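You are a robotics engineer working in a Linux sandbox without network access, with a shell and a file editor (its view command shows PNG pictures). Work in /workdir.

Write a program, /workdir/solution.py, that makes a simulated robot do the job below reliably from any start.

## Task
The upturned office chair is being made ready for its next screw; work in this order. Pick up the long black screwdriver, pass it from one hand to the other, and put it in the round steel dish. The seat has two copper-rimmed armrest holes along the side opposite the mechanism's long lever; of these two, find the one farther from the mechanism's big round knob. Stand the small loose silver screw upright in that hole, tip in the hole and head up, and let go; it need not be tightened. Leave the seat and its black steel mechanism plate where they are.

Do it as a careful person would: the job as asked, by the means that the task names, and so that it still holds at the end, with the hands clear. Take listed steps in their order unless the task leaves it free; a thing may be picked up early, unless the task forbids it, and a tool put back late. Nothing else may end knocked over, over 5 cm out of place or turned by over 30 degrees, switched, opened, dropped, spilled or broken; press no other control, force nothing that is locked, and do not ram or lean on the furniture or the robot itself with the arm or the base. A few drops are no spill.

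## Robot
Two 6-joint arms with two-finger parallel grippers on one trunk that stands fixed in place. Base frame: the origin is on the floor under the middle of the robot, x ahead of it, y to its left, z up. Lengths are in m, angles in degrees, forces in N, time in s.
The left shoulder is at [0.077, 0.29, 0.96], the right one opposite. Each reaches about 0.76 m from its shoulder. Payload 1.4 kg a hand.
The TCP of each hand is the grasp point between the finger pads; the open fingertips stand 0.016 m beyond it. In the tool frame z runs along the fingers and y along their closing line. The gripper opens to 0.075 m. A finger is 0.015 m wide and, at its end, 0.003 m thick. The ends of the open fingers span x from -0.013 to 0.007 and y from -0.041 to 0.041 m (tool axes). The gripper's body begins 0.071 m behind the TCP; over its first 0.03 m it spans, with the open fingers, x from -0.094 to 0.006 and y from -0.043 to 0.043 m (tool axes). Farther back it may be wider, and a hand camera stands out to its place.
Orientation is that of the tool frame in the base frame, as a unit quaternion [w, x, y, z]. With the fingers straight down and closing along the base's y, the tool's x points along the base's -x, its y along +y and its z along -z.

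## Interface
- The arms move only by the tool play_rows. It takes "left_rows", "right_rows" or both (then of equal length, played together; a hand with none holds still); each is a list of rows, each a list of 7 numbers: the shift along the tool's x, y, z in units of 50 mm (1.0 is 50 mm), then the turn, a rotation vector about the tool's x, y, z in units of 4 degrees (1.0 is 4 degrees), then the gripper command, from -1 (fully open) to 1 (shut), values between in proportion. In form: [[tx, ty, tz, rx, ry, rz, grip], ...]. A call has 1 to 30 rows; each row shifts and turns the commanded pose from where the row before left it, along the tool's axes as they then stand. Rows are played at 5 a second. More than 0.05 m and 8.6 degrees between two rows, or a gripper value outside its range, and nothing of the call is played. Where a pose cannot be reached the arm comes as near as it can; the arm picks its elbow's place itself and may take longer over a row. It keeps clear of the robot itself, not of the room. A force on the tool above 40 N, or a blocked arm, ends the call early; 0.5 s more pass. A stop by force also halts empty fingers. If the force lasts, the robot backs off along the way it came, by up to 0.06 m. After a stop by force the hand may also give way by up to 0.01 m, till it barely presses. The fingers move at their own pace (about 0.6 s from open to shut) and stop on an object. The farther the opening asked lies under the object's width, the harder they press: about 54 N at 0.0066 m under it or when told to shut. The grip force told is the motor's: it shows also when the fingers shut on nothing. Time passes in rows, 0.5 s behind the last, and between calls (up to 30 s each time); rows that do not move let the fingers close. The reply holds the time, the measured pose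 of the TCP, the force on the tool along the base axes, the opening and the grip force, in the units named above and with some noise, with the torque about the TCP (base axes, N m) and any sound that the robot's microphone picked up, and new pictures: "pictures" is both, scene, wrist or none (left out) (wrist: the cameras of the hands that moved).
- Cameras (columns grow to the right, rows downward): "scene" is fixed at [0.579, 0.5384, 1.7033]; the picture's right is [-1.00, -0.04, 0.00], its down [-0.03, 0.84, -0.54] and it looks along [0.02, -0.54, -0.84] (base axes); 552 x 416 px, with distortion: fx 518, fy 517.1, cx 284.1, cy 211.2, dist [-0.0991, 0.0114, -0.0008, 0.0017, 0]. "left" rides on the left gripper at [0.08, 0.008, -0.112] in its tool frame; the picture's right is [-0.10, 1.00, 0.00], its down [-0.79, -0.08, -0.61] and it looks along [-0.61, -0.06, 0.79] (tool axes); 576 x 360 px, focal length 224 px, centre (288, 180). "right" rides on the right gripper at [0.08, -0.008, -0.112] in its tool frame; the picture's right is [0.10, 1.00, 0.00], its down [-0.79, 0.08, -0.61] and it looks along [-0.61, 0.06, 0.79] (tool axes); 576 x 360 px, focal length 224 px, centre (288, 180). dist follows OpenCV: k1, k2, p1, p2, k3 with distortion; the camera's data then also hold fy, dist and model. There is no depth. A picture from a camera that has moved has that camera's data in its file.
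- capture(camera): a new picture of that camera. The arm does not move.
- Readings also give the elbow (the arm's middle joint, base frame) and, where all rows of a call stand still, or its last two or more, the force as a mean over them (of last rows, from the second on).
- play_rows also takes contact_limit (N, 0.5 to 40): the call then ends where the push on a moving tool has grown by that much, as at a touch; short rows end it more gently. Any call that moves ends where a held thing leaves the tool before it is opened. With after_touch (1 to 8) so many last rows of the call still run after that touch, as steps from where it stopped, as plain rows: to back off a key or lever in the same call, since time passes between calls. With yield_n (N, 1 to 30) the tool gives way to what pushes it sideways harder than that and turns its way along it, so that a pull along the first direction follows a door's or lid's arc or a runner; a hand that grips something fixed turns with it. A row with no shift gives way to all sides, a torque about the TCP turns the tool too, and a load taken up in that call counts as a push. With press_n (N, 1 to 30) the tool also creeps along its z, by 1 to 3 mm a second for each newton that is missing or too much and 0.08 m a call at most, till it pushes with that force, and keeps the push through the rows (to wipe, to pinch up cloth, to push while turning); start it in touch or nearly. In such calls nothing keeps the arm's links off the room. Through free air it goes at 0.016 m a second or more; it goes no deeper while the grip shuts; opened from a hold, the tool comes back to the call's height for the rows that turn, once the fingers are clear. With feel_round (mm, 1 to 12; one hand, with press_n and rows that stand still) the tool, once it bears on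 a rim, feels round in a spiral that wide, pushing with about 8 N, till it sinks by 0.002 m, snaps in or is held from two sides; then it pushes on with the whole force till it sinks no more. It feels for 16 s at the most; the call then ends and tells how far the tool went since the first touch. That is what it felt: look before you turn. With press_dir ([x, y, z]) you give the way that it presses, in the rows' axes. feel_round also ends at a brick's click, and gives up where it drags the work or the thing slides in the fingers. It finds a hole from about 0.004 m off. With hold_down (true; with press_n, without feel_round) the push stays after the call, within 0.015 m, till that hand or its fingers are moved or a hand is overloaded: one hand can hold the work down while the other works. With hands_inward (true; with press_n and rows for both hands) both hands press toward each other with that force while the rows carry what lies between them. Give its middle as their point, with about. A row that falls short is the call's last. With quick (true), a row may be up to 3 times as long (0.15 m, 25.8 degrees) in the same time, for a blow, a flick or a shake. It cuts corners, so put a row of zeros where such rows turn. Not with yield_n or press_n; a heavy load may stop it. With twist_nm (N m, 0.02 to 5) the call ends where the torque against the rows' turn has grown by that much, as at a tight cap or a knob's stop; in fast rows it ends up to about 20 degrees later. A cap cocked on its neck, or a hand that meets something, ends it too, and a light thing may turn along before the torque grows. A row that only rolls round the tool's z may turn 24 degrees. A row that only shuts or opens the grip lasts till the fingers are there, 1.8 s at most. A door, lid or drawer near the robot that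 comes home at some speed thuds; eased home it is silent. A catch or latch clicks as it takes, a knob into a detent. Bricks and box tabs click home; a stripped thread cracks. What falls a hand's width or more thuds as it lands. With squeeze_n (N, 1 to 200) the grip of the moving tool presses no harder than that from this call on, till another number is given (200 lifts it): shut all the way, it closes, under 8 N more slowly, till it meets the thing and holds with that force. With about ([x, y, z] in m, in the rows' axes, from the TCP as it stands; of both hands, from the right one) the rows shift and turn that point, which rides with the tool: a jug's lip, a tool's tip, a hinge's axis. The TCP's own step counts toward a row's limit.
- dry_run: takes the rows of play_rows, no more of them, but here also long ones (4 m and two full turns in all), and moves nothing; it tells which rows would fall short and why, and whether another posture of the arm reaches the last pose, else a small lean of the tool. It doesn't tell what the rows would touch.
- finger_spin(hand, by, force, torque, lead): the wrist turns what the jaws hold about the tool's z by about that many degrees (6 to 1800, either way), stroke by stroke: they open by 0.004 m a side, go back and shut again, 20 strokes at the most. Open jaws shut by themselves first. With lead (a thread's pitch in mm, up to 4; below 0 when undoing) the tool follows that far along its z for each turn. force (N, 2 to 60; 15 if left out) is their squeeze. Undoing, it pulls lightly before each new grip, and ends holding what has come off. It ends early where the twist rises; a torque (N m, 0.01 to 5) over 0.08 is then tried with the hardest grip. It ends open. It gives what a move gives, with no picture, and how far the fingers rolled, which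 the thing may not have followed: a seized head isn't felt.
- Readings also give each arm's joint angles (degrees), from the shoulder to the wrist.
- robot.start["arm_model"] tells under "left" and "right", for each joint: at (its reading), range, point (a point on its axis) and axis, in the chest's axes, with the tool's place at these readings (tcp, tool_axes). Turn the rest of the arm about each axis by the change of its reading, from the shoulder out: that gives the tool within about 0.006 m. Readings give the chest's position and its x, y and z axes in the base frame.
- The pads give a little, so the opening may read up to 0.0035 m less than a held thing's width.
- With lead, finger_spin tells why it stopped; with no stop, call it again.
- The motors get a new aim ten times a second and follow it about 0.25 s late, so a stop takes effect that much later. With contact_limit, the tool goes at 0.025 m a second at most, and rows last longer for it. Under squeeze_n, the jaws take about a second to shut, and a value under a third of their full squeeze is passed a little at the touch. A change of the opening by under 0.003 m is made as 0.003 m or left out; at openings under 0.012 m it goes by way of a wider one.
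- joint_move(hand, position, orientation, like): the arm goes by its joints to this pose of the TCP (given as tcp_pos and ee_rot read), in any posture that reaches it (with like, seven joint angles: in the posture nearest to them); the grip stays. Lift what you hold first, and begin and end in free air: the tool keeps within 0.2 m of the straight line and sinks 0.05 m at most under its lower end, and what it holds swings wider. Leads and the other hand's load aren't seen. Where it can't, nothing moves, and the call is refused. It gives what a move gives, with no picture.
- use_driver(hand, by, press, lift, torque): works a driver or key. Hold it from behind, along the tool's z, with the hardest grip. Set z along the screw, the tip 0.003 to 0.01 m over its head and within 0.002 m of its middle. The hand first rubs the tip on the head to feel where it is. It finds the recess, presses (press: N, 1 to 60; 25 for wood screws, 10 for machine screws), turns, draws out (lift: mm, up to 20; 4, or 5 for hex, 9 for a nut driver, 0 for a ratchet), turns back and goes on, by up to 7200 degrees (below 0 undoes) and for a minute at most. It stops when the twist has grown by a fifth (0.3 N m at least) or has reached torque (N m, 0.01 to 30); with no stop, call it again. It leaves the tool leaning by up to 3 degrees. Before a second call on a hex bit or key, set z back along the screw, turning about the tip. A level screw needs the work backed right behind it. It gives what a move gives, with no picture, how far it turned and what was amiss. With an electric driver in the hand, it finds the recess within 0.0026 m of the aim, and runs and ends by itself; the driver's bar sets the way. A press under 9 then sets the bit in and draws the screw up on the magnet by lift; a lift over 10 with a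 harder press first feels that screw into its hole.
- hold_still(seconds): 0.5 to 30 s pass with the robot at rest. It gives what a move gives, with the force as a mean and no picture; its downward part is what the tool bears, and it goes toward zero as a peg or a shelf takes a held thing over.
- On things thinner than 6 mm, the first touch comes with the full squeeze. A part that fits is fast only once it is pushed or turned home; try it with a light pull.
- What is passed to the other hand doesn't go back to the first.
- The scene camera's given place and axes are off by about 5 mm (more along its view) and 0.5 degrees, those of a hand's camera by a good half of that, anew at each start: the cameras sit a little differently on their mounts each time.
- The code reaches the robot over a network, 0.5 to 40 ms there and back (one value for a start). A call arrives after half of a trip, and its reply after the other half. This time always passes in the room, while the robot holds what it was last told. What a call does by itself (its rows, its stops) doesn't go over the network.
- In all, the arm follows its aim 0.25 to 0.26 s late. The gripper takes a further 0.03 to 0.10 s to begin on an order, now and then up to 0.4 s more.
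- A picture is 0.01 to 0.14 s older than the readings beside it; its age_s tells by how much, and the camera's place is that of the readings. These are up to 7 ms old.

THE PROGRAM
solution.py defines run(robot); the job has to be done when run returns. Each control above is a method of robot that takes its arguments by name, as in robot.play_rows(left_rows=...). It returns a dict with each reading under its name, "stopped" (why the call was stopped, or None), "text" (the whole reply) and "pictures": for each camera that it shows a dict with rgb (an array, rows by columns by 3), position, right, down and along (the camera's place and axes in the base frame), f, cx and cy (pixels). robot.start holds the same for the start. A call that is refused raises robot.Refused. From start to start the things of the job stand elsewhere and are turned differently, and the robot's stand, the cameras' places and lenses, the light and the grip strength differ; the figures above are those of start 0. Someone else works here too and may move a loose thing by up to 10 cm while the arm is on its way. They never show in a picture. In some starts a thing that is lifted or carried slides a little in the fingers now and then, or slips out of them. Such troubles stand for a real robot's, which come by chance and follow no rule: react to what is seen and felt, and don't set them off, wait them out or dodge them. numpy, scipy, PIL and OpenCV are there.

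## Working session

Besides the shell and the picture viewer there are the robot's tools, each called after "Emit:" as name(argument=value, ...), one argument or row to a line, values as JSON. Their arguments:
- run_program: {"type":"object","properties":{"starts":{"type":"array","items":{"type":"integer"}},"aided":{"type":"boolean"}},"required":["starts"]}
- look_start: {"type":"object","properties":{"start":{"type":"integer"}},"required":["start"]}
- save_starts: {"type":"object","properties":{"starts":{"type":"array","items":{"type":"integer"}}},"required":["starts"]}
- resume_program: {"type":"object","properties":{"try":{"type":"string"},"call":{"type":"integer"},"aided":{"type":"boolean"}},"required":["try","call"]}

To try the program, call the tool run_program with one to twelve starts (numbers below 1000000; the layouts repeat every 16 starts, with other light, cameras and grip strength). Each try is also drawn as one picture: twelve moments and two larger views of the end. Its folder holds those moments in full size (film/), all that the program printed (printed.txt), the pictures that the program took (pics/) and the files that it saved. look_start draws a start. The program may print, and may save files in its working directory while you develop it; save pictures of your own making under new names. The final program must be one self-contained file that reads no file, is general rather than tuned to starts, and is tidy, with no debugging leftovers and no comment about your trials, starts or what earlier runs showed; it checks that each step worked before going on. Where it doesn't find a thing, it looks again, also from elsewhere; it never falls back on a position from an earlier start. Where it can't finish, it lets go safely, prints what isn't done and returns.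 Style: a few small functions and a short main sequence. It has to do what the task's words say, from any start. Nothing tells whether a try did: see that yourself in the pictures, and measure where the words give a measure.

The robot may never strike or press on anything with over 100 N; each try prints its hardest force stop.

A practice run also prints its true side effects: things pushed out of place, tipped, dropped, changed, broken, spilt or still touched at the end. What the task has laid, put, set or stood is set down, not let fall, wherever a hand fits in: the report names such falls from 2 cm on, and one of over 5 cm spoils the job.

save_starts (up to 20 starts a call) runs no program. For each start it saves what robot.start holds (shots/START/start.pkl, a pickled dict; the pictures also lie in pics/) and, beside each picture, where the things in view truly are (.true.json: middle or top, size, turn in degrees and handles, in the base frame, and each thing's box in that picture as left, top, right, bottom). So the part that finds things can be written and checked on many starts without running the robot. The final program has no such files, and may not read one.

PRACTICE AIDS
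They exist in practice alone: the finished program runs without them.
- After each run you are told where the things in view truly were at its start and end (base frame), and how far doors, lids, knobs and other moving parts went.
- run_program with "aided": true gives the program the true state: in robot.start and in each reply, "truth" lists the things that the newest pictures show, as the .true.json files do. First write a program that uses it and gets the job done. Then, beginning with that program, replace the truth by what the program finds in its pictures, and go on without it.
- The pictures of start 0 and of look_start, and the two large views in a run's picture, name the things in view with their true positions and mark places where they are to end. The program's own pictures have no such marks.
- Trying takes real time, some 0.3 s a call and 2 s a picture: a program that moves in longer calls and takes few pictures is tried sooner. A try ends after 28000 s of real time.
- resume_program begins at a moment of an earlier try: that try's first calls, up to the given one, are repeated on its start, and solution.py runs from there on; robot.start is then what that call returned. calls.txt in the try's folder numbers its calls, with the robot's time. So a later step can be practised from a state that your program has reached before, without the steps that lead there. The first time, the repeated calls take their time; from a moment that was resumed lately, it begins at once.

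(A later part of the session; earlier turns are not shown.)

Emit:
run_program(
  starts=[13],
  aided=true,
)

```text
start 13: the program ran to its end; ended at 93 s after 53 calls; force stops 0; side effects: none; picture: runs/012_start13/film.png
truly, at the start (base frame, m): black screwdriver middle [0.701, -0.08, 0.831], turned -84.0 degrees; screw dish middle [0.82, 0.237, 0.772], turned 103.0 degrees; loose screw middle [0.626, -0.073, 0.83], turned -64.0 degrees; chair seat middle [0.843, -0.13, 0.788], turned -90.0 degrees; chair mechanism middle [0.836, -0.119, 0.84], turned -90.0 degrees; castor socket middle [0.488, -0.066, 1.229], turned to -0.0 degrees (shut 0.0, open 360.0)
truly, at the end (base frame, m): black screwdriver middle [0.796, 0.24, 0.79], turned -5.0 degrees; screw dish middle [0.828, 0.238, 0.772], turned 102.0 degrees; loose screw middle [0.626, -0.073, 0.83], turned -64.0 degrees; chair seat middle [0.843, -0.13, 0.788], turned -90.0 degrees; chair mechanism middle [0.836, -0.119, 0.84], turned -90.0 degrees; leatherette sheet middle [0.856, 0.424, 0.75], its own corners [[0.582, 0.596, 0.739], [0.634, 0.229, 0.751], [1.115, 0.245, 0.75], [1.13, 0.623, 0.75]], 100% lying open; leverless-side knobless-end plate screw middle [0.761, -0.014, 0.824], turned 90.0 degrees; lever-side knobless-end plate screw middle [0.911, -0.014, 0.818], turned -91.0 degrees; leverless-side knob-end plate screw middle [0.761, -0.224, 0.824], turned 90.0 degrees; cream curtain cloth middle [0.863, 0.6, 0.751], its own corners [[0.598, 0.797, 0.714], [0.596, 0.426, 0.746], [1.121, 0.443, 0.751], [1.142, 0.808, 0.75]], 99% lying open; tilt lock middle [0.886, -0.112, 0.852], slid to 0.0 (shut 0.0, open 0.012); tilt housing middle [0.835, -0.138, 0.877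], turned to -0.0 degrees (shut 0.0, open 12.0); castor socket middle [0.77, 0.231, 1.229], turned to -0.0 degrees (shut 0.0, open 360.0)
truly, parts that move: castor socket turns from 0 (shut) to 360 (open) degrees: -0 at the start, -0 to -0 on the way, -0 at the end; castor socket turns from 0 (shut) to 360 (open) degrees: -0 at the start, -0 to -0 on the way, -0 at the end; tilt housing turns from 0 (shut) to 12 (open) degrees: -0 at the start, -0 to -0 on the way, -0 at the end; gas lift slides from 0 (shut) to 100 (open) mm: 70 at the start, 70 to 70 on the way, 70 at the end; tilt tension knob turns from 0 (shut) to 1800 (open) degrees: 720 at the start, 720 to 720 on the way, 720 at the end; tilt lock slides from 0 (shut) to 12 (open) mm: 0 at the start, 0 to 0 on the way, 0 at the end; star base turns from 0 (shut) to 360 (open) degrees: 40 at the start, 40 to 40 on the way, 40 at the end; castor socket turns from 0 (shut) to 360 (open) degrees: -0 at the start, -0 to -0 on the way, -0 at the end
right mount [-4.9  0.5 -0. ] [0.97, 0.94]
left mount [-7.8  1.6  3.3] [0.98, 0.96]
[11] driver 0.76 err [-2.   0.3 -0.2] tilt 5
[11] pick spin -38 lean 0 merit -1.15
[13] refit 0.66 err [-1.   0.3 -0.2] tilt 5
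[16] refit 0.55 err [-0.8 -0.8 -0.2] tilt 5
[20] refit 0.53 err [-0.4 -1.1 -0.2] tilt 5
[22] gripped 0.0319 [49.4 -1.9 14.9]
[23] handover [-0.148, 0.137, 0.06] [114.   0. -52.  -0.] [-0.6]
[27] in giver 0.50 9 err [-3.1 -1.1  1.4] tilt 10
[29] for taker 0.96 12 err [-1.3  0.7 -1. ] tilt 10
[32] for taker 0.99 11 err [ 1.2  2.  -0. ] tilt 10
[38] taker width 0.005 [161.3   0.6   1. ]
[42] dish 0.83 err [1.2 2.3 0. ] tilt 1
[44] dish 0.87 3 err [ 5.2 -3.4 -3.7] tilt 1
[44] held err [-1.1  0.4  0.8] tilt 16
[50] down [ 7.5 -0.6  3.6] err [-1.9 -0.3 -1.1] tilt 15
[53] laid err [-9.1 -2.5 -6.8] tilt 8
```

```bash
cd /workdir && ls -la . src runs && cat src/a_base.py src/b_parts.py src/c_view.py
```

```text
.:
total 85488
drwxr-xr-x  9 agent agent     4096 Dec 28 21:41 .
drwxr-xr-x 22 root  root      4096 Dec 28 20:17 ..
drwxr-xr-x  2 agent agent     4096 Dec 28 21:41 __pycache__
-rw-r--r--  1 agent agent     1331 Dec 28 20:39 ba.py
-rw-r--r--  1 agent agent 29046872 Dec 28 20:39 ba0.pkl
-rw-r--r--  1 agent agent 29148791 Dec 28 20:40 ba1.pkl
-rw-r--r--  1 agent agent 29149087 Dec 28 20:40 ba2.pkl
-rw-r--r--  1 agent agent     2030 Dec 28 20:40 ba2.py
-rw-r--r--  1 agent agent     1614 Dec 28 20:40 ba3.py
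-rw-r--r--  1 agent agent     1966 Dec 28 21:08 ba4.py
-rw-r--r--  1 agent agent      257 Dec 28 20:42 build.py
-rw-r--r--  1 agent agent      736 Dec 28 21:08 crop.py
-rw-r--r--  1 agent agent     3226 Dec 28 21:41 dev.py
-rw-r--r--  1 agent agent      491 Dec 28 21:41 fits.py
-rw-r--r--  1 agent agent     1857 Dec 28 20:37 head.py
-rw-r--r--  1 agent agent     1641 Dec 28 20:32 kin.py
-rw-r--r--  1 agent agent     2723 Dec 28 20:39 lm.py
-rw-r--r--  1 agent agent      665 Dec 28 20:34 mont.py
drwxr-xr-x  2 agent agent     4096 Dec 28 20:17 pics
drwxr-xr-x 15 agent agent     4096 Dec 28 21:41 runs
drwxr-xr-x 31 agent agent     4096 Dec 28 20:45 shots
-rw-r--r--  1 agent agent    46627 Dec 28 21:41 sol.py
-rw-r--r--  1 agent agent      611 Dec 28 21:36 solution.py
drwxr-xr-x  2 agent agent     4096 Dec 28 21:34 src
drwxr-xr-x  3 agent agent     4096 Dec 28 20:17 start0
-rw-r--r--  1 agent agent      735 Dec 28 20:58 t1.py
-rw-r--r--  1 agent agent     1938 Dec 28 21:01 t2.py
-rw-r--r--  1 agent agent     1274 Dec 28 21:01 t3.py
-rw-r--r--  1 agent agent     1123 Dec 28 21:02 t4.py
-rw-r--r--  1 agent agent      995 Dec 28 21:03 t5.py
-rw-r--r--  1 agent agent      652 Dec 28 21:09 t6.py
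-rw-r--r--  1 agent agent     1026 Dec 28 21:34 t7.py
-rw-r--r--  1 agent agent      529 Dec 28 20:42 t_chair.py
-rw-r--r--  1 agent agent     2408 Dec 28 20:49 t_fing.py
-rw-r--r--  1 agent agent     1152 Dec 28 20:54 t_reg.py
-rw-r--r--  1 agent agent      849 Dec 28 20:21 util.py
-rw-r--r--  1 agent agent     1981 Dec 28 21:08 views.py
drwxr-xr-x  2 agent agent     4096 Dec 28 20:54 viz

runs:
total 60
drwxr-xr-x 15 agent agent 4096 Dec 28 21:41 .
drwxr-xr-x  9 agent agent 4096 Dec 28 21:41 ..
drwxr-xr-x  4 agent agent 4096 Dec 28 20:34 002_start0
drwxr-xr-x  4 agent agent 4096 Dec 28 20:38 003_start11
drwxr-xr-x  4 agent agent 4096 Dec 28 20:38 003_start4
drwxr-xr-x  4 agent agent 4096 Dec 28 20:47 005_start11
drwxr-xr-x  4 agent agent 4096 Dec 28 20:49 006_start11
drwxr-xr-x  4 agent agent 4096 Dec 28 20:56 007_start13
drwxr-xr-x  4 agent agent 4096 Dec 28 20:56 007_start2
drwxr-xr-x  4 agent agent 4096 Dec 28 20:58 008_start13
drwxr-xr-x  4 agent agent 4096 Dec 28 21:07 009_start2
drwxr-xr-x  4 agent agent 4096 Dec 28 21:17 010_start2
drwxr-xr-x  4 agent agent 4096 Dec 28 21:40 011_start13
drwxr-xr-x  4 agent agent 4096 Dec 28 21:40 011_start2
drwxr-xr-x  5 agent agent 4096 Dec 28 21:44 012_start13

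src:
total 68
drwxr-xr-x 2 agent agent  4096 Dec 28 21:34 .
drwxr-xr-x 9 agent agent  4096 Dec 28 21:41 ..
-rw-r--r-- 1 agent agent  2638 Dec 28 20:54 a_base.py
-rw-r--r-- 1 agent agent  3453 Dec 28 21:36 b_parts.py
-rw-r--r-- 1 agent agent  8722 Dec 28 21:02 c_view.py
-rw-r--r-- 1 agent agent  6592 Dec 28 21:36 d_find.py
-rw-r--r-- 1 agent agent 13629 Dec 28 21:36 e_arm.py
-rw-r--r-- 1 agent agent  2198 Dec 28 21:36 f_look.py
-rw-r--r-- 1 agent agent  9395 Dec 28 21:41 g_driver.py
"""Upturned office chair: screwdriver into the dish by way of both hands, screw into its armrest hole.

The arms' readings are some degrees off, so every hand picture is matched against the marks on
the seat (copper rims, staples, plate screws) and the arm's calibration is updated from it.
Lengths are in metres and angles in radians; drawings of parts are given in millimetres.
"""
import cv2
import numpy as np
from numpy.linalg import inv, norm
from scipy import ndimage
from scipy.spatial.transform import Rotation

MM, DEG = 0.001, np.pi / 180
X, Y, UP = np.eye(3)


class Failed(Exception):
    """A step could not be done."""


# ---------------------------------------------------------------- geometry

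def rot(vector):
    """Rotation matrices of rotation vectors."""
    matrices = Rotation.from_rotvec(np.reshape(vector, (-1, 3))).as_matrix()
    return matrices.reshape(np.shape(vector) + (3,))


def rotvec(matrix):
    vectors = Rotation.from_matrix(np.reshape(matrix[..., :3, :3], (-1, 3, 3))).as_rotvec()
    return vectors.reshape(matrix.shape[:-2] + (3,))


def frame(axes, origin):
    """4 x 4 poses. Like most helpers here, it takes stacks as well."""
    pose = np.zeros(np.broadcast_shapes(np.shape(axes)[:-2], np.shape(origin)[:-1]) + (4, 4))
    pose[..., :3, :3], pose[..., :3, 3], pose[..., 3, 3] = axes, origin, 1
    return pose


def shift(vector):
    return frame(np.eye(3), vector)


def turn(vector):
    return frame(rot(vector), np.zeros(3))


def origin(pose):
    return pose[..., :3, 3]


def carry(pose, points):
    """Points given in a pose's axes, in the outer axes."""
    points = np.asarray(points)
    moved = points @ np.swapaxes(pose[..., :3, :3], -1, -2)
    return moved + (origin(pose) if points.ndim == 1 else origin(pose)[..., None, :])


def unit(v):
    return v / norm(v, axis=-1, keepdims=True)


def along(axis, amounts):
    return np.multiply.outer(amounts, axis)


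def level(angle):
    """Level unit vectors at these headings."""
    return along(X, np.cos(angle)) + along(Y, np.sin(angle))


def heading_of(v):
    return np.arctan2(v[..., 1], v[..., 0])


def hand_pose(place, heading, tilt):
    """Fingers leaning from straight down toward the heading, closing line level, camera below."""
    return shift(place) @ turn(along(UP, heading)) @ turn(along(Y, np.pi - tilt))


def ring(radius, z=0.0, n=16):
    return radius * level(np.arange(n) * 2 * np.pi / n) + UP * z


def grid(*axes):
    return np.stack(np.meshgrid(*axes, indexing="ij"), -1).reshape(-1, len(axes))


def span(half, step):
    return np.arange(-round(half / step), round(half / step) + 1) * step


# ---------------------------------------------------------------- the parts

SEAT_Z = 0.82  # height of the seat's upturned underside on the bench

# The chair's own frame: origin in the middle of the seat's underside, x toward the lever.
HOLES = MM * np.array([[-193.3, 98, 0], [-193.9, -29.4, -0.6], [186.5, 96, 0], [187, -32.4, -1]])
RIMS = [  # outline of the copper round each hole
    [[13.6, 2.5], [8.4, 5.7], [-3, 9.3], [-7.4, 3.8], [-8.5, 0], [-8.1, -4.5], [-5.1, -6.8],
     [1.1, -8.3], [7.4, -4.7], [12.4, -0.5]],
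    [[10.6, 0.6], [6.8, 5], [2.8, 8.4], [-0.4, 9.7], [-7.2, 5.2], [-8.4, -5.6], [-2.2, -7.9],
     [7.5, -5.7], [10.3, -1.6]],
    ring(11, n=8)[:, :2], ring(8, n=8)[:, :2]]
PLATE_SCREWS = MM * np.array([[-82, 115.8, 11.3], [-82.3, -94.2, 11.3], [68, 115.8, 5.5], [67.7, -94.5, 6]])
STAPLES = MM * np.array([  # both ends
    [-204.4, 95.4, -206, 85], [-220.9, 54.2, -212.5, 47.8], [-219.4, -39.5, -212.6, -47.1],
    [-218.5, -117.2, -212.5, -126], [-222.5, 146.2, -213.7, 140.6], [-206.6, 205.2, -210.6, 195.6],
    [-136.1, 238.8, -146.9, 237.2], [-102.5, 249.2, -107.3, 240], [-28, 251.1, -37.8, 246.3],
    [6.9, 251, -4.1, 249.8], [45.4, 246.4, 35.4, 246]])
LEVER = MM * np.array([250, -10, 32])
KNOB = MM * np.array([-10, -68, 95])


def chair_marks():
    """Outlines of the small bright things that are fixed to the seat."""
    marks = [hole + MM * np.c_[rim, np.zeros(len(rim))] for hole, rim in zip(HOLES, RIMS)]
    marks += [head + MM * np.r_[ring(6.3, -2), ring(4, 2.5)] for head in PLATE_SCREWS]
    for x0, y0, x1, y1 in STAPLES:
        ends = np.array([[x0, y0, 0], [x1, y1, 0]])
        marks.append(np.concatenate([ends + p for p in MM * np.r_[ring(0.6, 0, 4), [UP * 0.6]]]))
    return marks


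class Chair:
    def __init__(self, x, y, yaw):
        self.pose = frame(rot(UP * yaw), [x, y, SEAT_Z])
        self.marks = [carry(self.pose, mark) for mark in chair_marks()]

    def target_hole(self):
        """Of the holes opposite the lever, the one farther from the knob."""
        opposite = [hole for hole in HOLES if hole @ LEVER < 0]
        return carry(self.pose, max(opposite, key=lambda hole: norm(hole - KNOB)))


def outline(*groups):
    """Sample points on the outline of a turned part. Each group is a list of circles (place along
    the axis, radius) and the outward directions wanted there (degrees from the axis)."""
    return np.array([[s * MM, r * MM, way * DEG] for circles, ways in groups for s, r in circles for way in ways])


BENCH_Z = 0.75
SIDES = (-90, 90)
DRIVER_LENGTH, HANDLE_RADIUS = 0.186, 0.015
HANDLE = outline(([(8, 14), (25, 15), (45, 15), (62, 14.3), (70, 12.8), (77, 11.2), (85, 9.7), (97, 11)], SIDES),
                 ([(1, 9)], (180,)), ([(3, 12)], (-135, 135)), ([(102, 9.5)], (-55, 55)),
                 ([(55, 15)], (-40, 40)), ([(20, 15)], (-140, 140)))
SHAFT = outline(([(s, 2.6) for s in range(112, 180, 9)], SIDES))
SCREW_LENGTH, FLANGE_AT, FLANGE_WIDTH = 0.021, 0.0166, 0.0132
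SCREW = outline(([(1.5, 3), (5, 3), (8.5, 3), (16.6, 6.6)], SIDES), ([(0.3, 2.7)], (180, -145, 145)),
                ([(19.8, 4.2)], (-45, 45, 0)), ([(16, 6.6)], (-130, 130)))
DISH_RADIUS, DISH_HEIGHT = 0.075, 0.043
DISH_RIM = outline(([(43, 74.5)], range(0, 360, 10)))

FINGER = MM * np.array([[2, 0, 15], [-3, 0, 15], [-12, 0, 8], [-22, 0, -20], [10, 0, -20], [6, 0, 8],
                        [3, 1.3, 16.5], [3, 3, 15], [8, 6.5, -20]])  # its end, the pad at y = 0


# ---------------------------------------------------------------- pictures

def camera_pose(picture):
    axes = np.array([picture[key] for key in ("right", "down", "along")]).T
    return frame(rot(rotvec(axes)), picture["position"])


class View:
    """A picture with its camera. The pose can be corrected by a twist about a pivot."""

    def __init__(self, picture, pivot, camera=None):
        self.rgb = picture["rgb"].astype(np.float32)
        self.gray = np.log(cv2.GaussianBlur(self.rgb.mean(2), (0, 0), 0.6) + 20)
        self.focal = np.array([picture["f"], picture.get("fy", picture["f"])])
        self.centre = np.array([picture["cx"], picture["cy"]]) - 0.5
        self.dist = picture.get("dist")
        self.camera, self.pivot = camera_pose(picture) if camera is None else camera, pivot
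        self.hidden = np.zeros(self.gray.shape, np.uint8)
        self.correct(np.zeros(6))

    def correct(self, twist):
        pose = frame(rot(twist[:3]), self.pivot + twist[3:]) @ shift(-self.pivot) @ self.camera
        self.twist, self.axes, self.pos = twist, pose[:3, :3], origin(pose)

    def project(self, points):
        local = (points - self.pos) @ self.axes
        xy = local[..., :2] / np.maximum(local[..., 2:], 1e-3)
        if self.dist is not None:
            k1, k2, p1, p2, k3 = self.dist
            x, y = xy[..., 0], xy[..., 1]
            r2 = np.minimum(x * x + y * y, 1.5)
            k = 1 + r2 * (k1 + r2 * (k2 + r2 * k3))
            xy = np.stack([x * k + 2 * p1 * x * y + p2 * (r2 + 2 * x * x),
                           y * k + 2 * p2 * x * y + p1 * (r2 + 2 * y * y)], -1)
        return xy * self.focal + self.centre

    def at_height(self, pixels, z):
        """Where the rays through these pixels come down to a height (far off, if they rise)."""
        rays = np.c_[(pixels - self.centre) / self.focal, np.ones(len(pixels))]
        for _ in range(0 if self.dist is None else 6):
            rays[:, :2] += (pixels - self.project(self.pos + rays @ self.axes.T)) / self.focal
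        rays = rays @ self.axes.T
        return self.pos + rays * (z - self.pos[2]) / np.minimum(rays[:, 2:], -1e-3)

    def sample(self, image, points, outside=np.nan):
        """The image's values at these points of the room."""
        uv = self.project(points)
        where = [uv[..., 1], uv[..., 0]]
        values = ndimage.map_coordinates(image, where, order=1, cval=outside)
        return np.where(ndimage.map_coordinates(self.hidden, where, order=0), outside, values)

    def hide(self, parts):
        """Mark what these convex parts cover as not to be used."""
        for part in parts:
            pixels = np.clip(self.project(part), -3000, 3000)
            cv2.fillConvexPoly(self.hidden, cv2.convexHull(np.int32(pixels.round())), 1)

    def sees(self, points):
        return np.isfinite(self.sample(self.gray, points))

    def pixel_jacobian(self, points):
        """How the points' pixels change with the twist."""
        twist, before, columns = self.twist, self.project(points), []
        for step in np.eye(6) * 1e-5:
            self.correct(twist + step)
            columns.append((self.project(points) - before) / 1e-5)
        self.correct(twist)
        return np.stack(columns, -1)


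def silhouette(outlines, corner, size, blur=0.8):
    """Soft mask of the convex hulls of some pixel outlines, in a window."""
    fine = np.zeros((size[1] * 4, size[0] * 4), np.uint8)
    for outline in outlines:
        hull = cv2.convexHull(np.int32(((outline - corner + 0.5) * 8 - 0.5).round()))
        finer = np.zeros((size[1] * 8, size[0] * 8), np.uint8)
        cv2.fillConvexPoly(finer, hull, 255)
        fine = np.maximum(fine, cv2.resize(finer, fine.shape[::-1], interpolation=cv2.INTER_AREA))
    mask = cv2.resize(fine.astype(np.float32) / 255, tuple(size), interpolation=cv2.INTER_AREA)
    return cv2.GaussianBlur(mask, (0, 0), blur)


def match(view, parts, reach, least=0.55, tone=1, crop=None):
    """Where a bright (tone 1) or dark (-1) shape of convex parts, cropped to some points, shows
    within `reach` pixels of where it is expected: (correlation, shift in pixels), best first."""
    image = tone * view.gray
    outlines = [view.project(part) for part in parts]
    pixels = np.concatenate(outlines) if crop is None else view.project(crop)
    corner = np.floor(pixels.min(0)).astype(int) - 4
    size = np.ceil(pixels.max(0)).astype(int) + 5 - corner
    low = np.maximum(corner - int(reach) - 1, 0)
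    high = np.minimum(corner + size + int(reach) + 1, image.shape[::-1])
    if size.max() > 150 or (high - low < size + 2).any():
        return []
    shape = silhouette(outlines, corner, size)
    band = cv2.dilate(np.uint8(shape > 0.3 * shape.max()), np.ones((3, 3)), iterations=3)
    window = np.s_[low[1]:high[1], low[0]:high[0]]
    patch, weight = image[window] - image[window].mean(), band.astype(np.float32)
    shape = (shape - shape[band > 0].mean()) * weight
    total, squares, product, hidden = (
        cv2.matchTemplate(a, b, cv2.TM_CCORR) for a, b in
        [(patch, weight), (patch ** 2, weight), (patch, shape), (np.float32(view.hidden[window]), weight)])
    spread = np.maximum(squares - total ** 2 / band.sum(), 0) + band.sum() * 0.03 ** 2
    score = np.where(hidden > 0.1 * band.sum(), 0, product / np.sqrt(spread * (shape ** 2).sum()))
    peaks = (score == ndimage.maximum_filter(score, 5)) & (score > least)
    found = []
    for y, x in np.argwhere(peaks[1:-1, 1:-1]) + 1:
        fraction = [vertex(*score[y, x - 1:x + 2]), vertex(*score[y - 1:y + 2, x])]
        found.append((score[y, x], low + [x, y] + fraction - corner))
    return sorted(found, key=lambda peak: -peak[0])[:5]


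def vertex(before, peak, after):
    """Offset of the top of the parabola through three samples."""
    return 0.5 * (before - after) / min(before - 2 * peak + after, -1e-9)


def register(view, chair, covariance):
    """Correct the view's pose, uncertain by this covariance, by the chair's marks.
    Returns the twist's new covariance and the number of marks that agree."""
    middles = np.array([mark.mean(0) for mark in chair.marks])
    expected, slopes = view.project(middles), view.pixel_jacobian(middles)
    candidates = []
    for i, mark in enumerate(chair.marks):
        sight = unit(middles[i] - view.pos)
        reach = min(3.5 * np.sqrt(np.trace(slopes[i] @ covariance @ slopes[i].T)) + 3, 70)
        if sight @ view.axes[:, 2] > 0.5 and sight[2] < -0.06:
            sigma = 0.9 if len(HOLES) <= i < len(HOLES) + len(PLATE_SCREWS) else 0.5
            candidates += [(i, score, shift, sigma) for score, shift in match(view, [mark], reach)]
    trials = [agreeing(seed, candidates, slopes, covariance) for seed in candidates]
    merit, chosen = max(trials, key=lambda trial: trial[0], default=(0, []))
    if len(chosen) < 3 or merit < 6:
        return covariance, 0
    index = [c[0] for c in chosen]
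    seen = expected[index] + [c[2] for c in chosen]
    weights = np.repeat([1 / c[3] for c in chosen], 2)
    prior, prior_information = view.twist, inv(covariance)
    for _ in range(4):
        error = (seen - view.project(middles[index])).ravel() * weights
        slope = view.pixel_jacobian(middles[index]).reshape(-1, 6) * weights[:, None]
        information = prior_information + slope.T @ slope
        pull = slope.T @ error + prior_information @ (prior - view.twist)
        view.correct(view.twist + np.linalg.solve(information, pull))
    view.chosen = (index, seen, merit)  # DEV
    return inv(information), len(chosen)


def agreeing(seed, candidates, slopes, covariance):
    """Grow a set of mark sightings that one pose explains, from a seed: (log likelihood, set)."""
    twist, merit, chosen, rest = np.zeros(6), 0.0, [], [seed]
    while rest:
        slope = slopes[[c[0] for c in rest]]
        noise = np.array([(c[3] ** 2 + (0.04 * norm(c[2])) ** 2) for c in rest])
        spread = slope @ covariance @ slope.transpose(0, 2, 1) + noise[:, None, None] * np.eye(2)
        miss = np.array([c[2] for c in rest]) - slope @ twist
        distance = np.einsum("ni,nij,nj->n", miss, inv(spread), miss)
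        gain = 12 * np.array([c[1] for c in rest]) - 3 - 0.5 * (distance + np.log(np.linalg.det(spread)))
        k = int(np.argmax(np.where(distance < 14, gain, -np.inf)))
        if distance[k] >= 14 or (chosen and gain[k] < -1):
            break
        kalman = covariance @ slope[k].T @ inv(spread[k])
        twist, covariance = twist + kalman @ miss[k], covariance - kalman @ slope[k] @ covariance
        merit += gain[k]
        chosen.append(rest[k])
        rest = [c for c in candidates if all(c[0] != other[0] for other in chosen)]
    return merit, chosen
```

```bash
cd /workdir && cat src/d_find.py src/e_arm.py
```

```text
# ---------------------------------------------------------------- finding things

SCENE_COVARIANCE = np.diag([0.01] * 3 + [0.008] * 3) ** 2


def find_chair(picture):
    """Search the scene picture for the pattern of holes and plate screws round a dark mechanism.
    Returns the chair and the twist that makes the scene camera agree with it."""
    view = View(picture, np.array([0.75, -0.2, SEAT_Z]))
    opened = cv2.morphologyEx(view.gray, cv2.MORPH_OPEN, np.ones((13, 13)))
    dark = opened < np.percentile(view.gray, 90) - 0.5
    spots = cv2.GaussianBlur(np.minimum(view.gray - opened, 0.9) * dark, (0, 0), 1.6)
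    step, xs, ys = 0.003, np.arange(0.15, 1.4, 0.003), np.arange(-0.9, 0.6, 0.003)
    plane = grid(xs, ys, [SEAT_Z]).reshape(len(xs), len(ys), 3)
    holes, heads = (np.minimum(view.sample(spots, plane + UP * z, 0), 0.4) for z in (0, 0.008))
    plain = np.minimum(view.sample(spots + 0.3 * ~dark, plane, 0.3), 0.3)
    around = (HOLES[:, None] + ring(0.022, n=4)).reshape(-1, 3)
    guesses, edge = [], 85
    for yaw in np.radians(np.arange(0, 360, 1.5)):
        score = 0
        for layer, points, weight in (holes, HOLES, 1.5), (heads, PLATE_SCREWS, 1), (plain, around, -0.5):
            for i, j, _ in np.int32((points @ rot(UP * yaw).T / step).round()) + edge:
                score = score + weight * layer[i:i + len(xs) - 2 * edge, j:j + len(ys) - 2 * edge]
        i, j = np.unravel_index(score.argmax(), score.shape)
        guesses.append((score[i, j], xs[i + edge], ys[j + edge], yaw))
    best = (4, None, None)
    for _, x, y, yaw in sorted(guesses, reverse=True)[:8]:
        for _ in range(2):
            chair = Chair(x, y, yaw)
            view = View(picture, origin(chair.pose))
            count = register(view, chair, SCENE_COVARIANCE)[1]
            yaw -= view.twist[2]
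        best = max(best, (count, chair, view.twist), key=lambda guess: guess[0])
    return best[1:]


def axis_frame(start, axis):
    """The pose of a turned part: x along its axis, y level."""
    side = unit(np.cross(UP + 1e-6 * X, axis))
    return frame(np.stack([axis, side, np.cross(axis, side)], -1), start)


def direction(heading, slope):
    return level(heading) * np.cos(slope)[..., None] + along(UP, np.sin(slope))


def contrast(view, poses, samples, pixels=1.2):
    """How much brighter a turned part is just inside its outline than just outside, from -1 to 1,
    for each guess of its pose and each sample. It is 0 where the view does not show it."""
    s, radius, way = samples.T[..., None]
    axis = poses[:, None, :3, 0]
    middle = origin(poses)[:, None] + s * axis
    sight = middle - view.pos
    side = unit(np.cross(axis, sight))
    normal = np.cross(unit(sight), side) * np.cos(way) + side * np.sin(way)
    edge = middle + radius * unit(normal - (normal * axis).sum(-1, keepdims=True) * axis)
    step = normal * norm(sight, axis=-1, keepdims=True) * pixels / view.focal[0]
    rise = view.sample(view.gray, edge - step) - view.sample(view.gray, edge + step)
    return np.nan_to_num(np.tanh(rise / 0.18))


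def large_enough(view, poses, size, pixels):
    """1 where a thing of this size covers so many pixels; less where it is smaller."""
    return np.minimum(size * view.focal[0] / norm(origin(poses) - view.pos, axis=-1) / pixels, 1)


def driver_fit(view, poses):
    shaft = contrast(view, poses, SHAFT, 1.5).reshape(len(poses), -1, 2).mean(-1)
    fit = 0.4 * np.abs(shaft).mean(-1) - 0.6 * contrast(view, poses, HANDLE, 1.5).mean(-1)
    return fit * large_enough(view, poses, 2 * HANDLE_RADIUS, 16)


def screw_fit(view, poses):
    return contrast(view, poses, SCREW).mean(-1) * large_enough(view, poses, FLANGE_WIDTH, 10)


def dish_fit(view, poses):
    return np.abs(contrast(view, poses, DISH_RIM)).mean(-1)


def search(merit, guesses, spread, keep=160):
    """The best of many guesses, improved by random trials round the best ones; and its merit."""
    random, scores = np.random.default_rng(0), merit(guesses)
    for scale in 0.75 ** np.arange(9):
        best = np.argsort(-scores)[:max(int(keep * scale ** 1.5), 6)]
        trials = np.repeat(guesses[best], 10, 0)
        trials = trials + random.normal(size=trials.shape) * spread * scale
        guesses, scores = np.r_[guesses[best], trials], np.r_[scores[best], merit(trials)]
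    return guesses[scores.argmax()], scores.max()


def refit(fit, views, pose, about, spread):
    """Adjust a pose to the views by a twist (spread in mm and degrees) in the frame `about`.
    Returns the new pose and its mean fit."""
    spread = np.array(spread) * np.repeat([MM, DEG], 3)

    def moved(g):
        return about @ frame(rot((g * spread)[..., 3:]), (g * spread)[..., :3]) @ inv(about) @ pose

    def merit(g):
        return sum(fit(view, moved(g)) for view in views) - 0.012 * (g ** 2).sum(1)

    guesses = np.random.default_rng(0).normal(size=(1500, 6)) * np.linspace(0, 2, 1500)[:, None]
    best = moved(search(merit, guesses, 0.4, 60)[0])
    return best, np.mean([fit(view, best[None])[0] for view in views])


def glints(views, z, inside):
    """Places at this height, within a region, where a view shows something small and bright."""
    found = []
    for view in views:
        gray = cv2.GaussianBlur(view.gray, (0, 0), 0.7)
        raised = gray - cv2.morphologyEx(gray, cv2.MORPH_OPEN, np.ones((15, 15)))
        peaks = (raised > 0.15) & (gray == ndimage.maximum_filter(gray, 3)) & (view.hidden == 0)
        places = view.at_height(np.argwhere(peaks)[np.argsort(-raised[peaks])][:, ::-1], z)
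        found.append(places[inside(places)][:400])
    return np.concatenate(found)


def find_lying(fit, views, places, slope, station):
    """The best pose of a thing that lies with this station of its axis near one of the places,
    and the sum of its fits."""
    def poses(g):
        return axis_frame(g[..., :3], direction(g[..., 3], np.array(slope))) @ shift(-station * X)

    if not len(places):
        return None, 0
    headings = np.arange(0, 360, 6) * DEG
    guesses = np.c_[np.repeat(places, len(headings), 0), np.tile(headings, len(places))]
    best, merit = search(lambda g: sum(fit(view, poses(g)) for view in views), guesses, [0.004, 0.004, 0, 3 * DEG])
    return poses(best), merit


def find_standing(fit, views, places):
    """The best pose of a thing that stands near one of the places, and the sum of its fits."""
    if not len(places):
        return None, 0
    best, merit = search(lambda g: sum(fit(view, axis_frame(g, UP)) for view in views), places, [0.003, 0.003, 0])
    return axis_frame(best, UP), merit


# ---------------------------------------------------------------- the room

class Room:
    """What the arms have to keep clear of: boxes in the chair's frame, and its star of legs."""

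    def __init__(self, robot):
        self.robot, picture = robot, robot.start["pictures"]["scene"]
        for _ in range(3):
            self.chair, self.twist = find_chair(picture)
            if self.chair:
                break
            picture = robot.capture(camera="scene")["pictures"]["scene"]
        else:
            raise Failed("the chair is not to be seen")
        self.boxes = {"bench": ([-0.23, -2, -1], [2, 2, -0.07]),
                      "seat": ([-0.23, -0.258, -0.07], [0.23, 0.258, 0.002]),
                      "mechanism": ([-0.088, -0.11, 0], [0.08, 0.13, 0.03]),
                      "column": ([-0.04, -0.1, 0], [0.02, 0.05, 0.33])}

    def look(self):
        """A new picture from the scene camera."""
        view = View(self.robot.capture(camera="scene")["pictures"]["scene"], origin(self.chair.pose))
        view.correct(self.twist)
        return view

    def on_seat(self, places):
        """Which places are over the seat and not over the mechanism."""
        local = carry(inv(self.chair.pose), places)[..., :2]
        return (np.abs(local) < [0.235, 0.26]).all(-1) & (np.abs(local - [-0.004, 0.01]) > [0.082, 0.115]).any(-1)

    def beside_seat(self, places):
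        """Which places are over the bench, within an arm's length of the seat."""
        local = carry(inv(self.chair.pose), places)[..., :2]
        return (np.abs(local) > [0.24, 0.265]).any(-1) & (np.abs(local) < [0.25, 0.6]).all(-1)

    def add(self, name, points, margin=0.0):
        local = carry(inv(self.chair.pose), points)
        self.boxes[name] = local.min(0) - margin, local.max(0) + margin

    def distance(self, points, without=()):
        local = carry(inv(self.chair.pose), points)
        radius = norm(local[..., :2] - [-0.01, 0.019], axis=-1)
        gaps = [np.stack([radius - 0.36, 0.313 + 0.2 * radius - local[..., 2], 0 * radius - 1], -1)]
        gaps += [np.maximum(low - local, local - high)
                 for name, (low, high) in self.boxes.items() if name not in without]
        return np.min([norm(np.maximum(g, 0), axis=-1) + np.minimum(g.max(-1), 0) for g in gaps], 0)


# ---------------------------------------------------------------- the arms

JOINTS = [0, 1, 3, 4, 5, 6]  # the third of the seven readings belongs to no joint
OPEN = 0.075
HAND_BALLS = MM * np.array([  # x, y, z, radius in the tool's axes
    [-15, 0, -40, 22], [-20, 0, -75, 30], [-60, 0, -95, 36], [-44, 0, -130, 48],
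    [40, 0, -112, 12], [80, 0, -112, 17]])
LINK_RADIUS = 0.042
# Spread of the calibration: six joint offsets, a shift of the stand, a twist of the tool.
CALIBRATION_SPREAD = np.r_[DEG * np.array([0.8, 0.8, 1, 2, 2, 3.5]), MM * np.array([10, 10, 3]),
                           [0.5 * DEG] * 3, [1.5 * MM] * 3]


class Linkage:
    """The arm's kinematics as its motors read them."""

    def __init__(self, model, chest):
        self.rest = np.radians(model["at"])[JOINTS]
        self.low, self.high = np.radians(model["range"])[JOINTS].T
        self.low[2] = 16 * DEG  # the elbow stays on this side of straight
        self.points = np.array(model["point"])[JOINTS] + chest
        self.axes = unit(np.array(model["axis"])[JOINTS])
        self.tool = frame(rot(rotvec(np.array(model["tool_axes"]).T)), np.add(model["tcp"], chest))

    def forward(self, q):
        """The tool's pose, the joints' points and the Jacobian (turn, shift)."""
        links = shift(self.points) @ turn(self.axes * (q - self.rest)[..., None]) @ shift(-self.points)
        pose, points, axes = np.eye(4), [], []
        for i in range(6):
            pose = pose @ links[..., i, :, :]
            points.append(carry(pose, self.points[i]))
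            axes.append(pose[..., :3, :3] @ self.axes[i])
        pose, points, axes = pose @ self.tool, np.stack(points, -2), np.stack(axes, -2)
        screws = np.concatenate([axes, np.cross(axes, origin(pose)[..., None, :] - points)], -1)
        return pose, points, np.swapaxes(screws, -1, -2)

    def inverse(self, goal, q=None):
        """Joint angles for the poses, and whether they get there."""
        if q is None:
            q = DEG * np.array([0, 45, 70, 20, 90, 0]) + along(
                np.eye(6)[0], heading_of(origin(goal) - self.points[0]))
        weights = np.array([0.2, 0.2, 0.2, 1, 1, 1])
        for _ in range(25):
            pose, _, jacobian = self.forward(q)
            error = weights * np.concatenate([rotvec(goal @ inv(pose)), origin(goal) - origin(pose)], -1)
            if np.abs(error).max() < 1e-6:
                break
            wide = np.swapaxes(weights[:, None] * jacobian, -1, -2)
            step = np.linalg.solve(wide @ np.swapaxes(wide, -1, -2) + 2e-5 * np.eye(6), wide @ error[..., None])[..., 0]
            q = np.clip(q + step / np.maximum(1, np.abs(step).max(-1, keepdims=True) / 0.4), self.low, self.high)
        return q, norm(error, axis=-1) < 0.5 * MM


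class Arm:
    """Moves one hand in the room's true coordinates, and keeps its calibration."""

    def __init__(self, robot, side, room):
        self.robot, self.side, self.room, self.other = robot, side, room, None
        self.linkage = Linkage(robot.start["arm_model"][side], robot.start["chest position"])
        self.state, self.covariance = np.zeros(15), np.diag(CALIBRATION_SPREAD ** 2)
        self.read(robot.start)
        self.aim, self.aim_q, self.seen_q = self.reading, self.q, self.q
        self.mount = inv(self.reading) @ camera_pose(robot.start["pictures"][side])
        self.opening, self.held, self.load = OPEN, None, np.zeros((0, 4))

    def read(self, reply):
        w, x, y, z = reply[self.side + "_ee_rot"]
        self.reading = frame(Rotation.from_quat([x, y, z, w]).as_matrix(), reply[self.side + "_tcp_pos"])
        self.q = self.linkage.inverse(self.reading, np.radians(reply[self.side + "_joint angles"])[JOINTS])[0]
        self.width = reply[self.side + "_grip_width"]
        return reply

    def slack(self):
        return frame(rot(self.state[9:12]), self.state[12:])

    def pose(self, q=None):
        """Where the tool truly is, now or at these readings."""
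        pose = self.linkage.forward((self.q if q is None else q) + self.state[:6])[0]
        return shift(self.state[6:9]) @ pose @ self.slack()

    def solve(self, goal, near=None):
        """The readings at which the tool truly has these poses, and whether it gets there."""
        goal = shift(-self.state[6:9]) @ goal @ inv(self.slack())
        q, reached = self.linkage.inverse(goal, None if near is None else near + self.state[:6])
        return q - self.state[:6], reached

    def picture(self):
        return self.play([self.aim_q], pictures="wrist")["pictures"][self.side]

    def look(self, picture=None):
        """A picture from the hand, matched with the chair; this improves the calibration."""
        if picture is None:
            picture = self.picture()
        kept = np.r_[np.ones(9), np.full(6, 0.98 * np.exp(-norm(self.q - self.seen_q) / 0.8))]
        self.state, self.seen_q = kept * self.state, self.q
        self.covariance = np.outer(kept, kept) * self.covariance + np.diag((1 - kept ** 2) * CALIBRATION_SPREAD ** 2)
        pose = self.pose()
        slope = np.hstack([self.linkage.forward(self.q + self.state[:6])[2], np.eye(6)[:, 3:],
                           np.kron(np.eye(2), pose[:3, :3])])
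        view = View(picture, origin(pose), pose @ self.mount)
        view.hide(self.fingers())
        before = slope @ self.covariance @ slope.T
        after, view.marks_seen = register(view, self.room.chair, before)
        gain = self.covariance @ slope.T @ inv(before)
        self.state = self.state + gain @ view.twist
        self.covariance = self.covariance - gain @ (before - after) @ gain.T
        view.after = after  # DEV
        getattr(self.robot, 'views', []).append(view); view.side = self.side; view.hand = self.pose()  # DEV
        return view

    def fingers(self):
        """Rough outlines of the two fingers, in the room."""
        outline = MM * np.array([[-8, 0, 17], [7, 0, 17], [11, 0, -20], [11, 0, -70], [-45, 0, -70], [-30, 0, -20]])
        thickness = 0.004 + 0.25 * (0.017 - outline[:, 2])
        return [carry(self.pose(), np.r_[outline + side * Y * (self.width / 2 - MM),
                                         outline + side * along(Y, self.width / 2 + thickness)])
                for side in (-1, 1)]

    def balls(self, q):
        """The arm, the hand and its load as balls: centres and radii."""
        pose, joints = self.pose(q), self.linkage.forward(q + self.state[:6])[1] + self.state[6:9]
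        hand = np.r_[HAND_BALLS, self.load]
        links = np.array([[1, 0], [0.67, 0.33], [0.33, 0.67], [0, 1]]) @ joints[..., 2:4, :]
        wrist = carry(pose, MM * np.array([[-44, 0, -175]]))
        return (np.concatenate([carry(pose, hand[:, :3]), wrist, links], -2),
                np.r_[hand[:, 3], [LINK_RADIUS] * 5])

    def clearance(self, q, without=(), other_q=None):
        """Least distance of all but the fingertips from the room and from the other arm."""
        centres, radii = self.balls(q)
        others, other_radii = self.other.balls(self.other.q if other_q is None else other_q)
        apart = norm(centres[..., None, :] - others[..., None, :, :], axis=-1) - other_radii
        return (np.minimum(self.room.distance(centres, without), apart.min(-1)) - radii).min(-1)

    def play(self, path, **options):
        """Command these joint angles, one set a row."""
        rows = []
        for pose in self.linkage.forward(np.array(path))[0]:
            step, self.aim = inv(self.aim) @ pose, pose
            rows.append([*origin(step) / 0.05, *rotvec(step) / (4 * DEG), 1 - 2 * self.opening / OPEN])
        self.aim_q = path[-1]
        for first in range(0, len(rows), 30):
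            reply = self.read(self.robot.play_rows(
                **{self.side + "_rows": np.array(rows[first:first + 30]).tolist()}, **options))
            if reply["stopped"]:
                self.aim, self.aim_q = self.reading, self.q
                break
        return reply

    def sweep(self, corners, pace=1.0, **options):
        """Go through joint-space corners, starting and ending gently."""
        fine = np.concatenate([np.linspace(a, b, 40) for a, b in zip([self.aim_q, *corners], corners)])
        poses = self.linkage.forward(fine)[0]
        steps = inv(poses[:-1]) @ poses[1:]
        effort = np.maximum(norm(origin(steps), axis=-1) / 0.025, norm(rotvec(steps), axis=-1) / (5.2 * DEG))
        done = np.r_[0, np.cumsum(effort + 1e-9)]
        ease = 0.5 - 0.5 * np.cos(np.linspace(0, np.pi, int(done[-1] / pace) + 3)[1:])
        path = np.stack([np.interp(ease * done[-1], done, joint) for joint in fine.T], -1)
        return self.play([*path, path[-1]], **options)

    def travel(self, goal):
        """Go to a pose through free air, by a detour if the direct way is not clear."""
        end, reached = self.solve(goal)
        if not reached:
            raise Failed(f"the {self.side} hand cannot reach where it has to go")
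        random = np.random.default_rng(0)
        spread = random.uniform(0, 0.5, (400, 1)) * random.normal(size=(400, 6))
        vias = self.q + random.uniform(0.1, 0.9, (400, 1)) * (end - self.q) + spread * (np.arange(400) > 0)[:, None]
        vias = np.clip(vias, self.linkage.low + 0.05, self.linkage.high - 0.05)
        paths = np.concatenate([np.linspace(self.q, vias, 14), np.linspace(vias, end, 14)])
        tips = carry(self.pose(paths), [[0, side * self.width / 2, 0.012] for side in (-1, 1)])
        room = np.minimum(self.clearance(paths), self.room.distance(tips).min(-1) - 0.015)
        steps = norm(np.diff(paths, axis=0), axis=-1)
        cost = (steps * (1 + (np.maximum(0.03 - room[1:], 0) / 0.008) ** 2)).sum(0)
        self.least = room[:, cost.argmin()].round(3)  # DEV
        return self.sweep([vias[cost.argmin()], end])

    def move(self, goal, gain=1.0, **options):
        """Go straight toward a pose nearby, allowing for how far the hand trails its aim."""
        here = origin(self.pose())
        lag = np.clip(origin(self.pose(self.aim_q)) - here, -0.016, 0.016)
        aim = shift(lag - (1 - gain) * (origin(goal) - here)) @ goal
        return self.sweep([self.solve(aim, self.aim_q)[0]], **options)

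    def settle(self, goal, within=(0.7, 0.7, 1.5), tries=8):
        """Creep up on a pose till the hand is within so many millimetres of it."""
        for _ in range(tries):
            miss = origin(goal) - origin(self.pose())
            if (np.abs(miss) < MM * np.array(within)).all():
                return True
            self.move(goal, max(0.7, 1 - 0.003 / norm(miss)))
        return False

    def grip(self, opening, **options):
        self.opening = opening
        return self.play([self.aim_q] * 4, **options)

    def ease(self, poses, without=(), other_q=None):
        """How comfortable these poses are: 0 with room to spare, below -1 out of the question."""
        q, reached = self.solve(poses)
        slack = np.minimum(q - self.linkage.low, self.linkage.high - q)
        cramped = np.maximum(1 - slack / (DEG * np.array([8, 8, 30, 10, 20, 10])), 0).max(-1)
        near = np.maximum(1 - self.clearance(q, without, other_q) / 0.03, 0)
        return np.where(reached, -(cramped / 0.75) ** 2 - (near / 0.87) ** 2, -100)

    def bearing(self, place):
        return heading_of(place - self.linkage.points[0])
```

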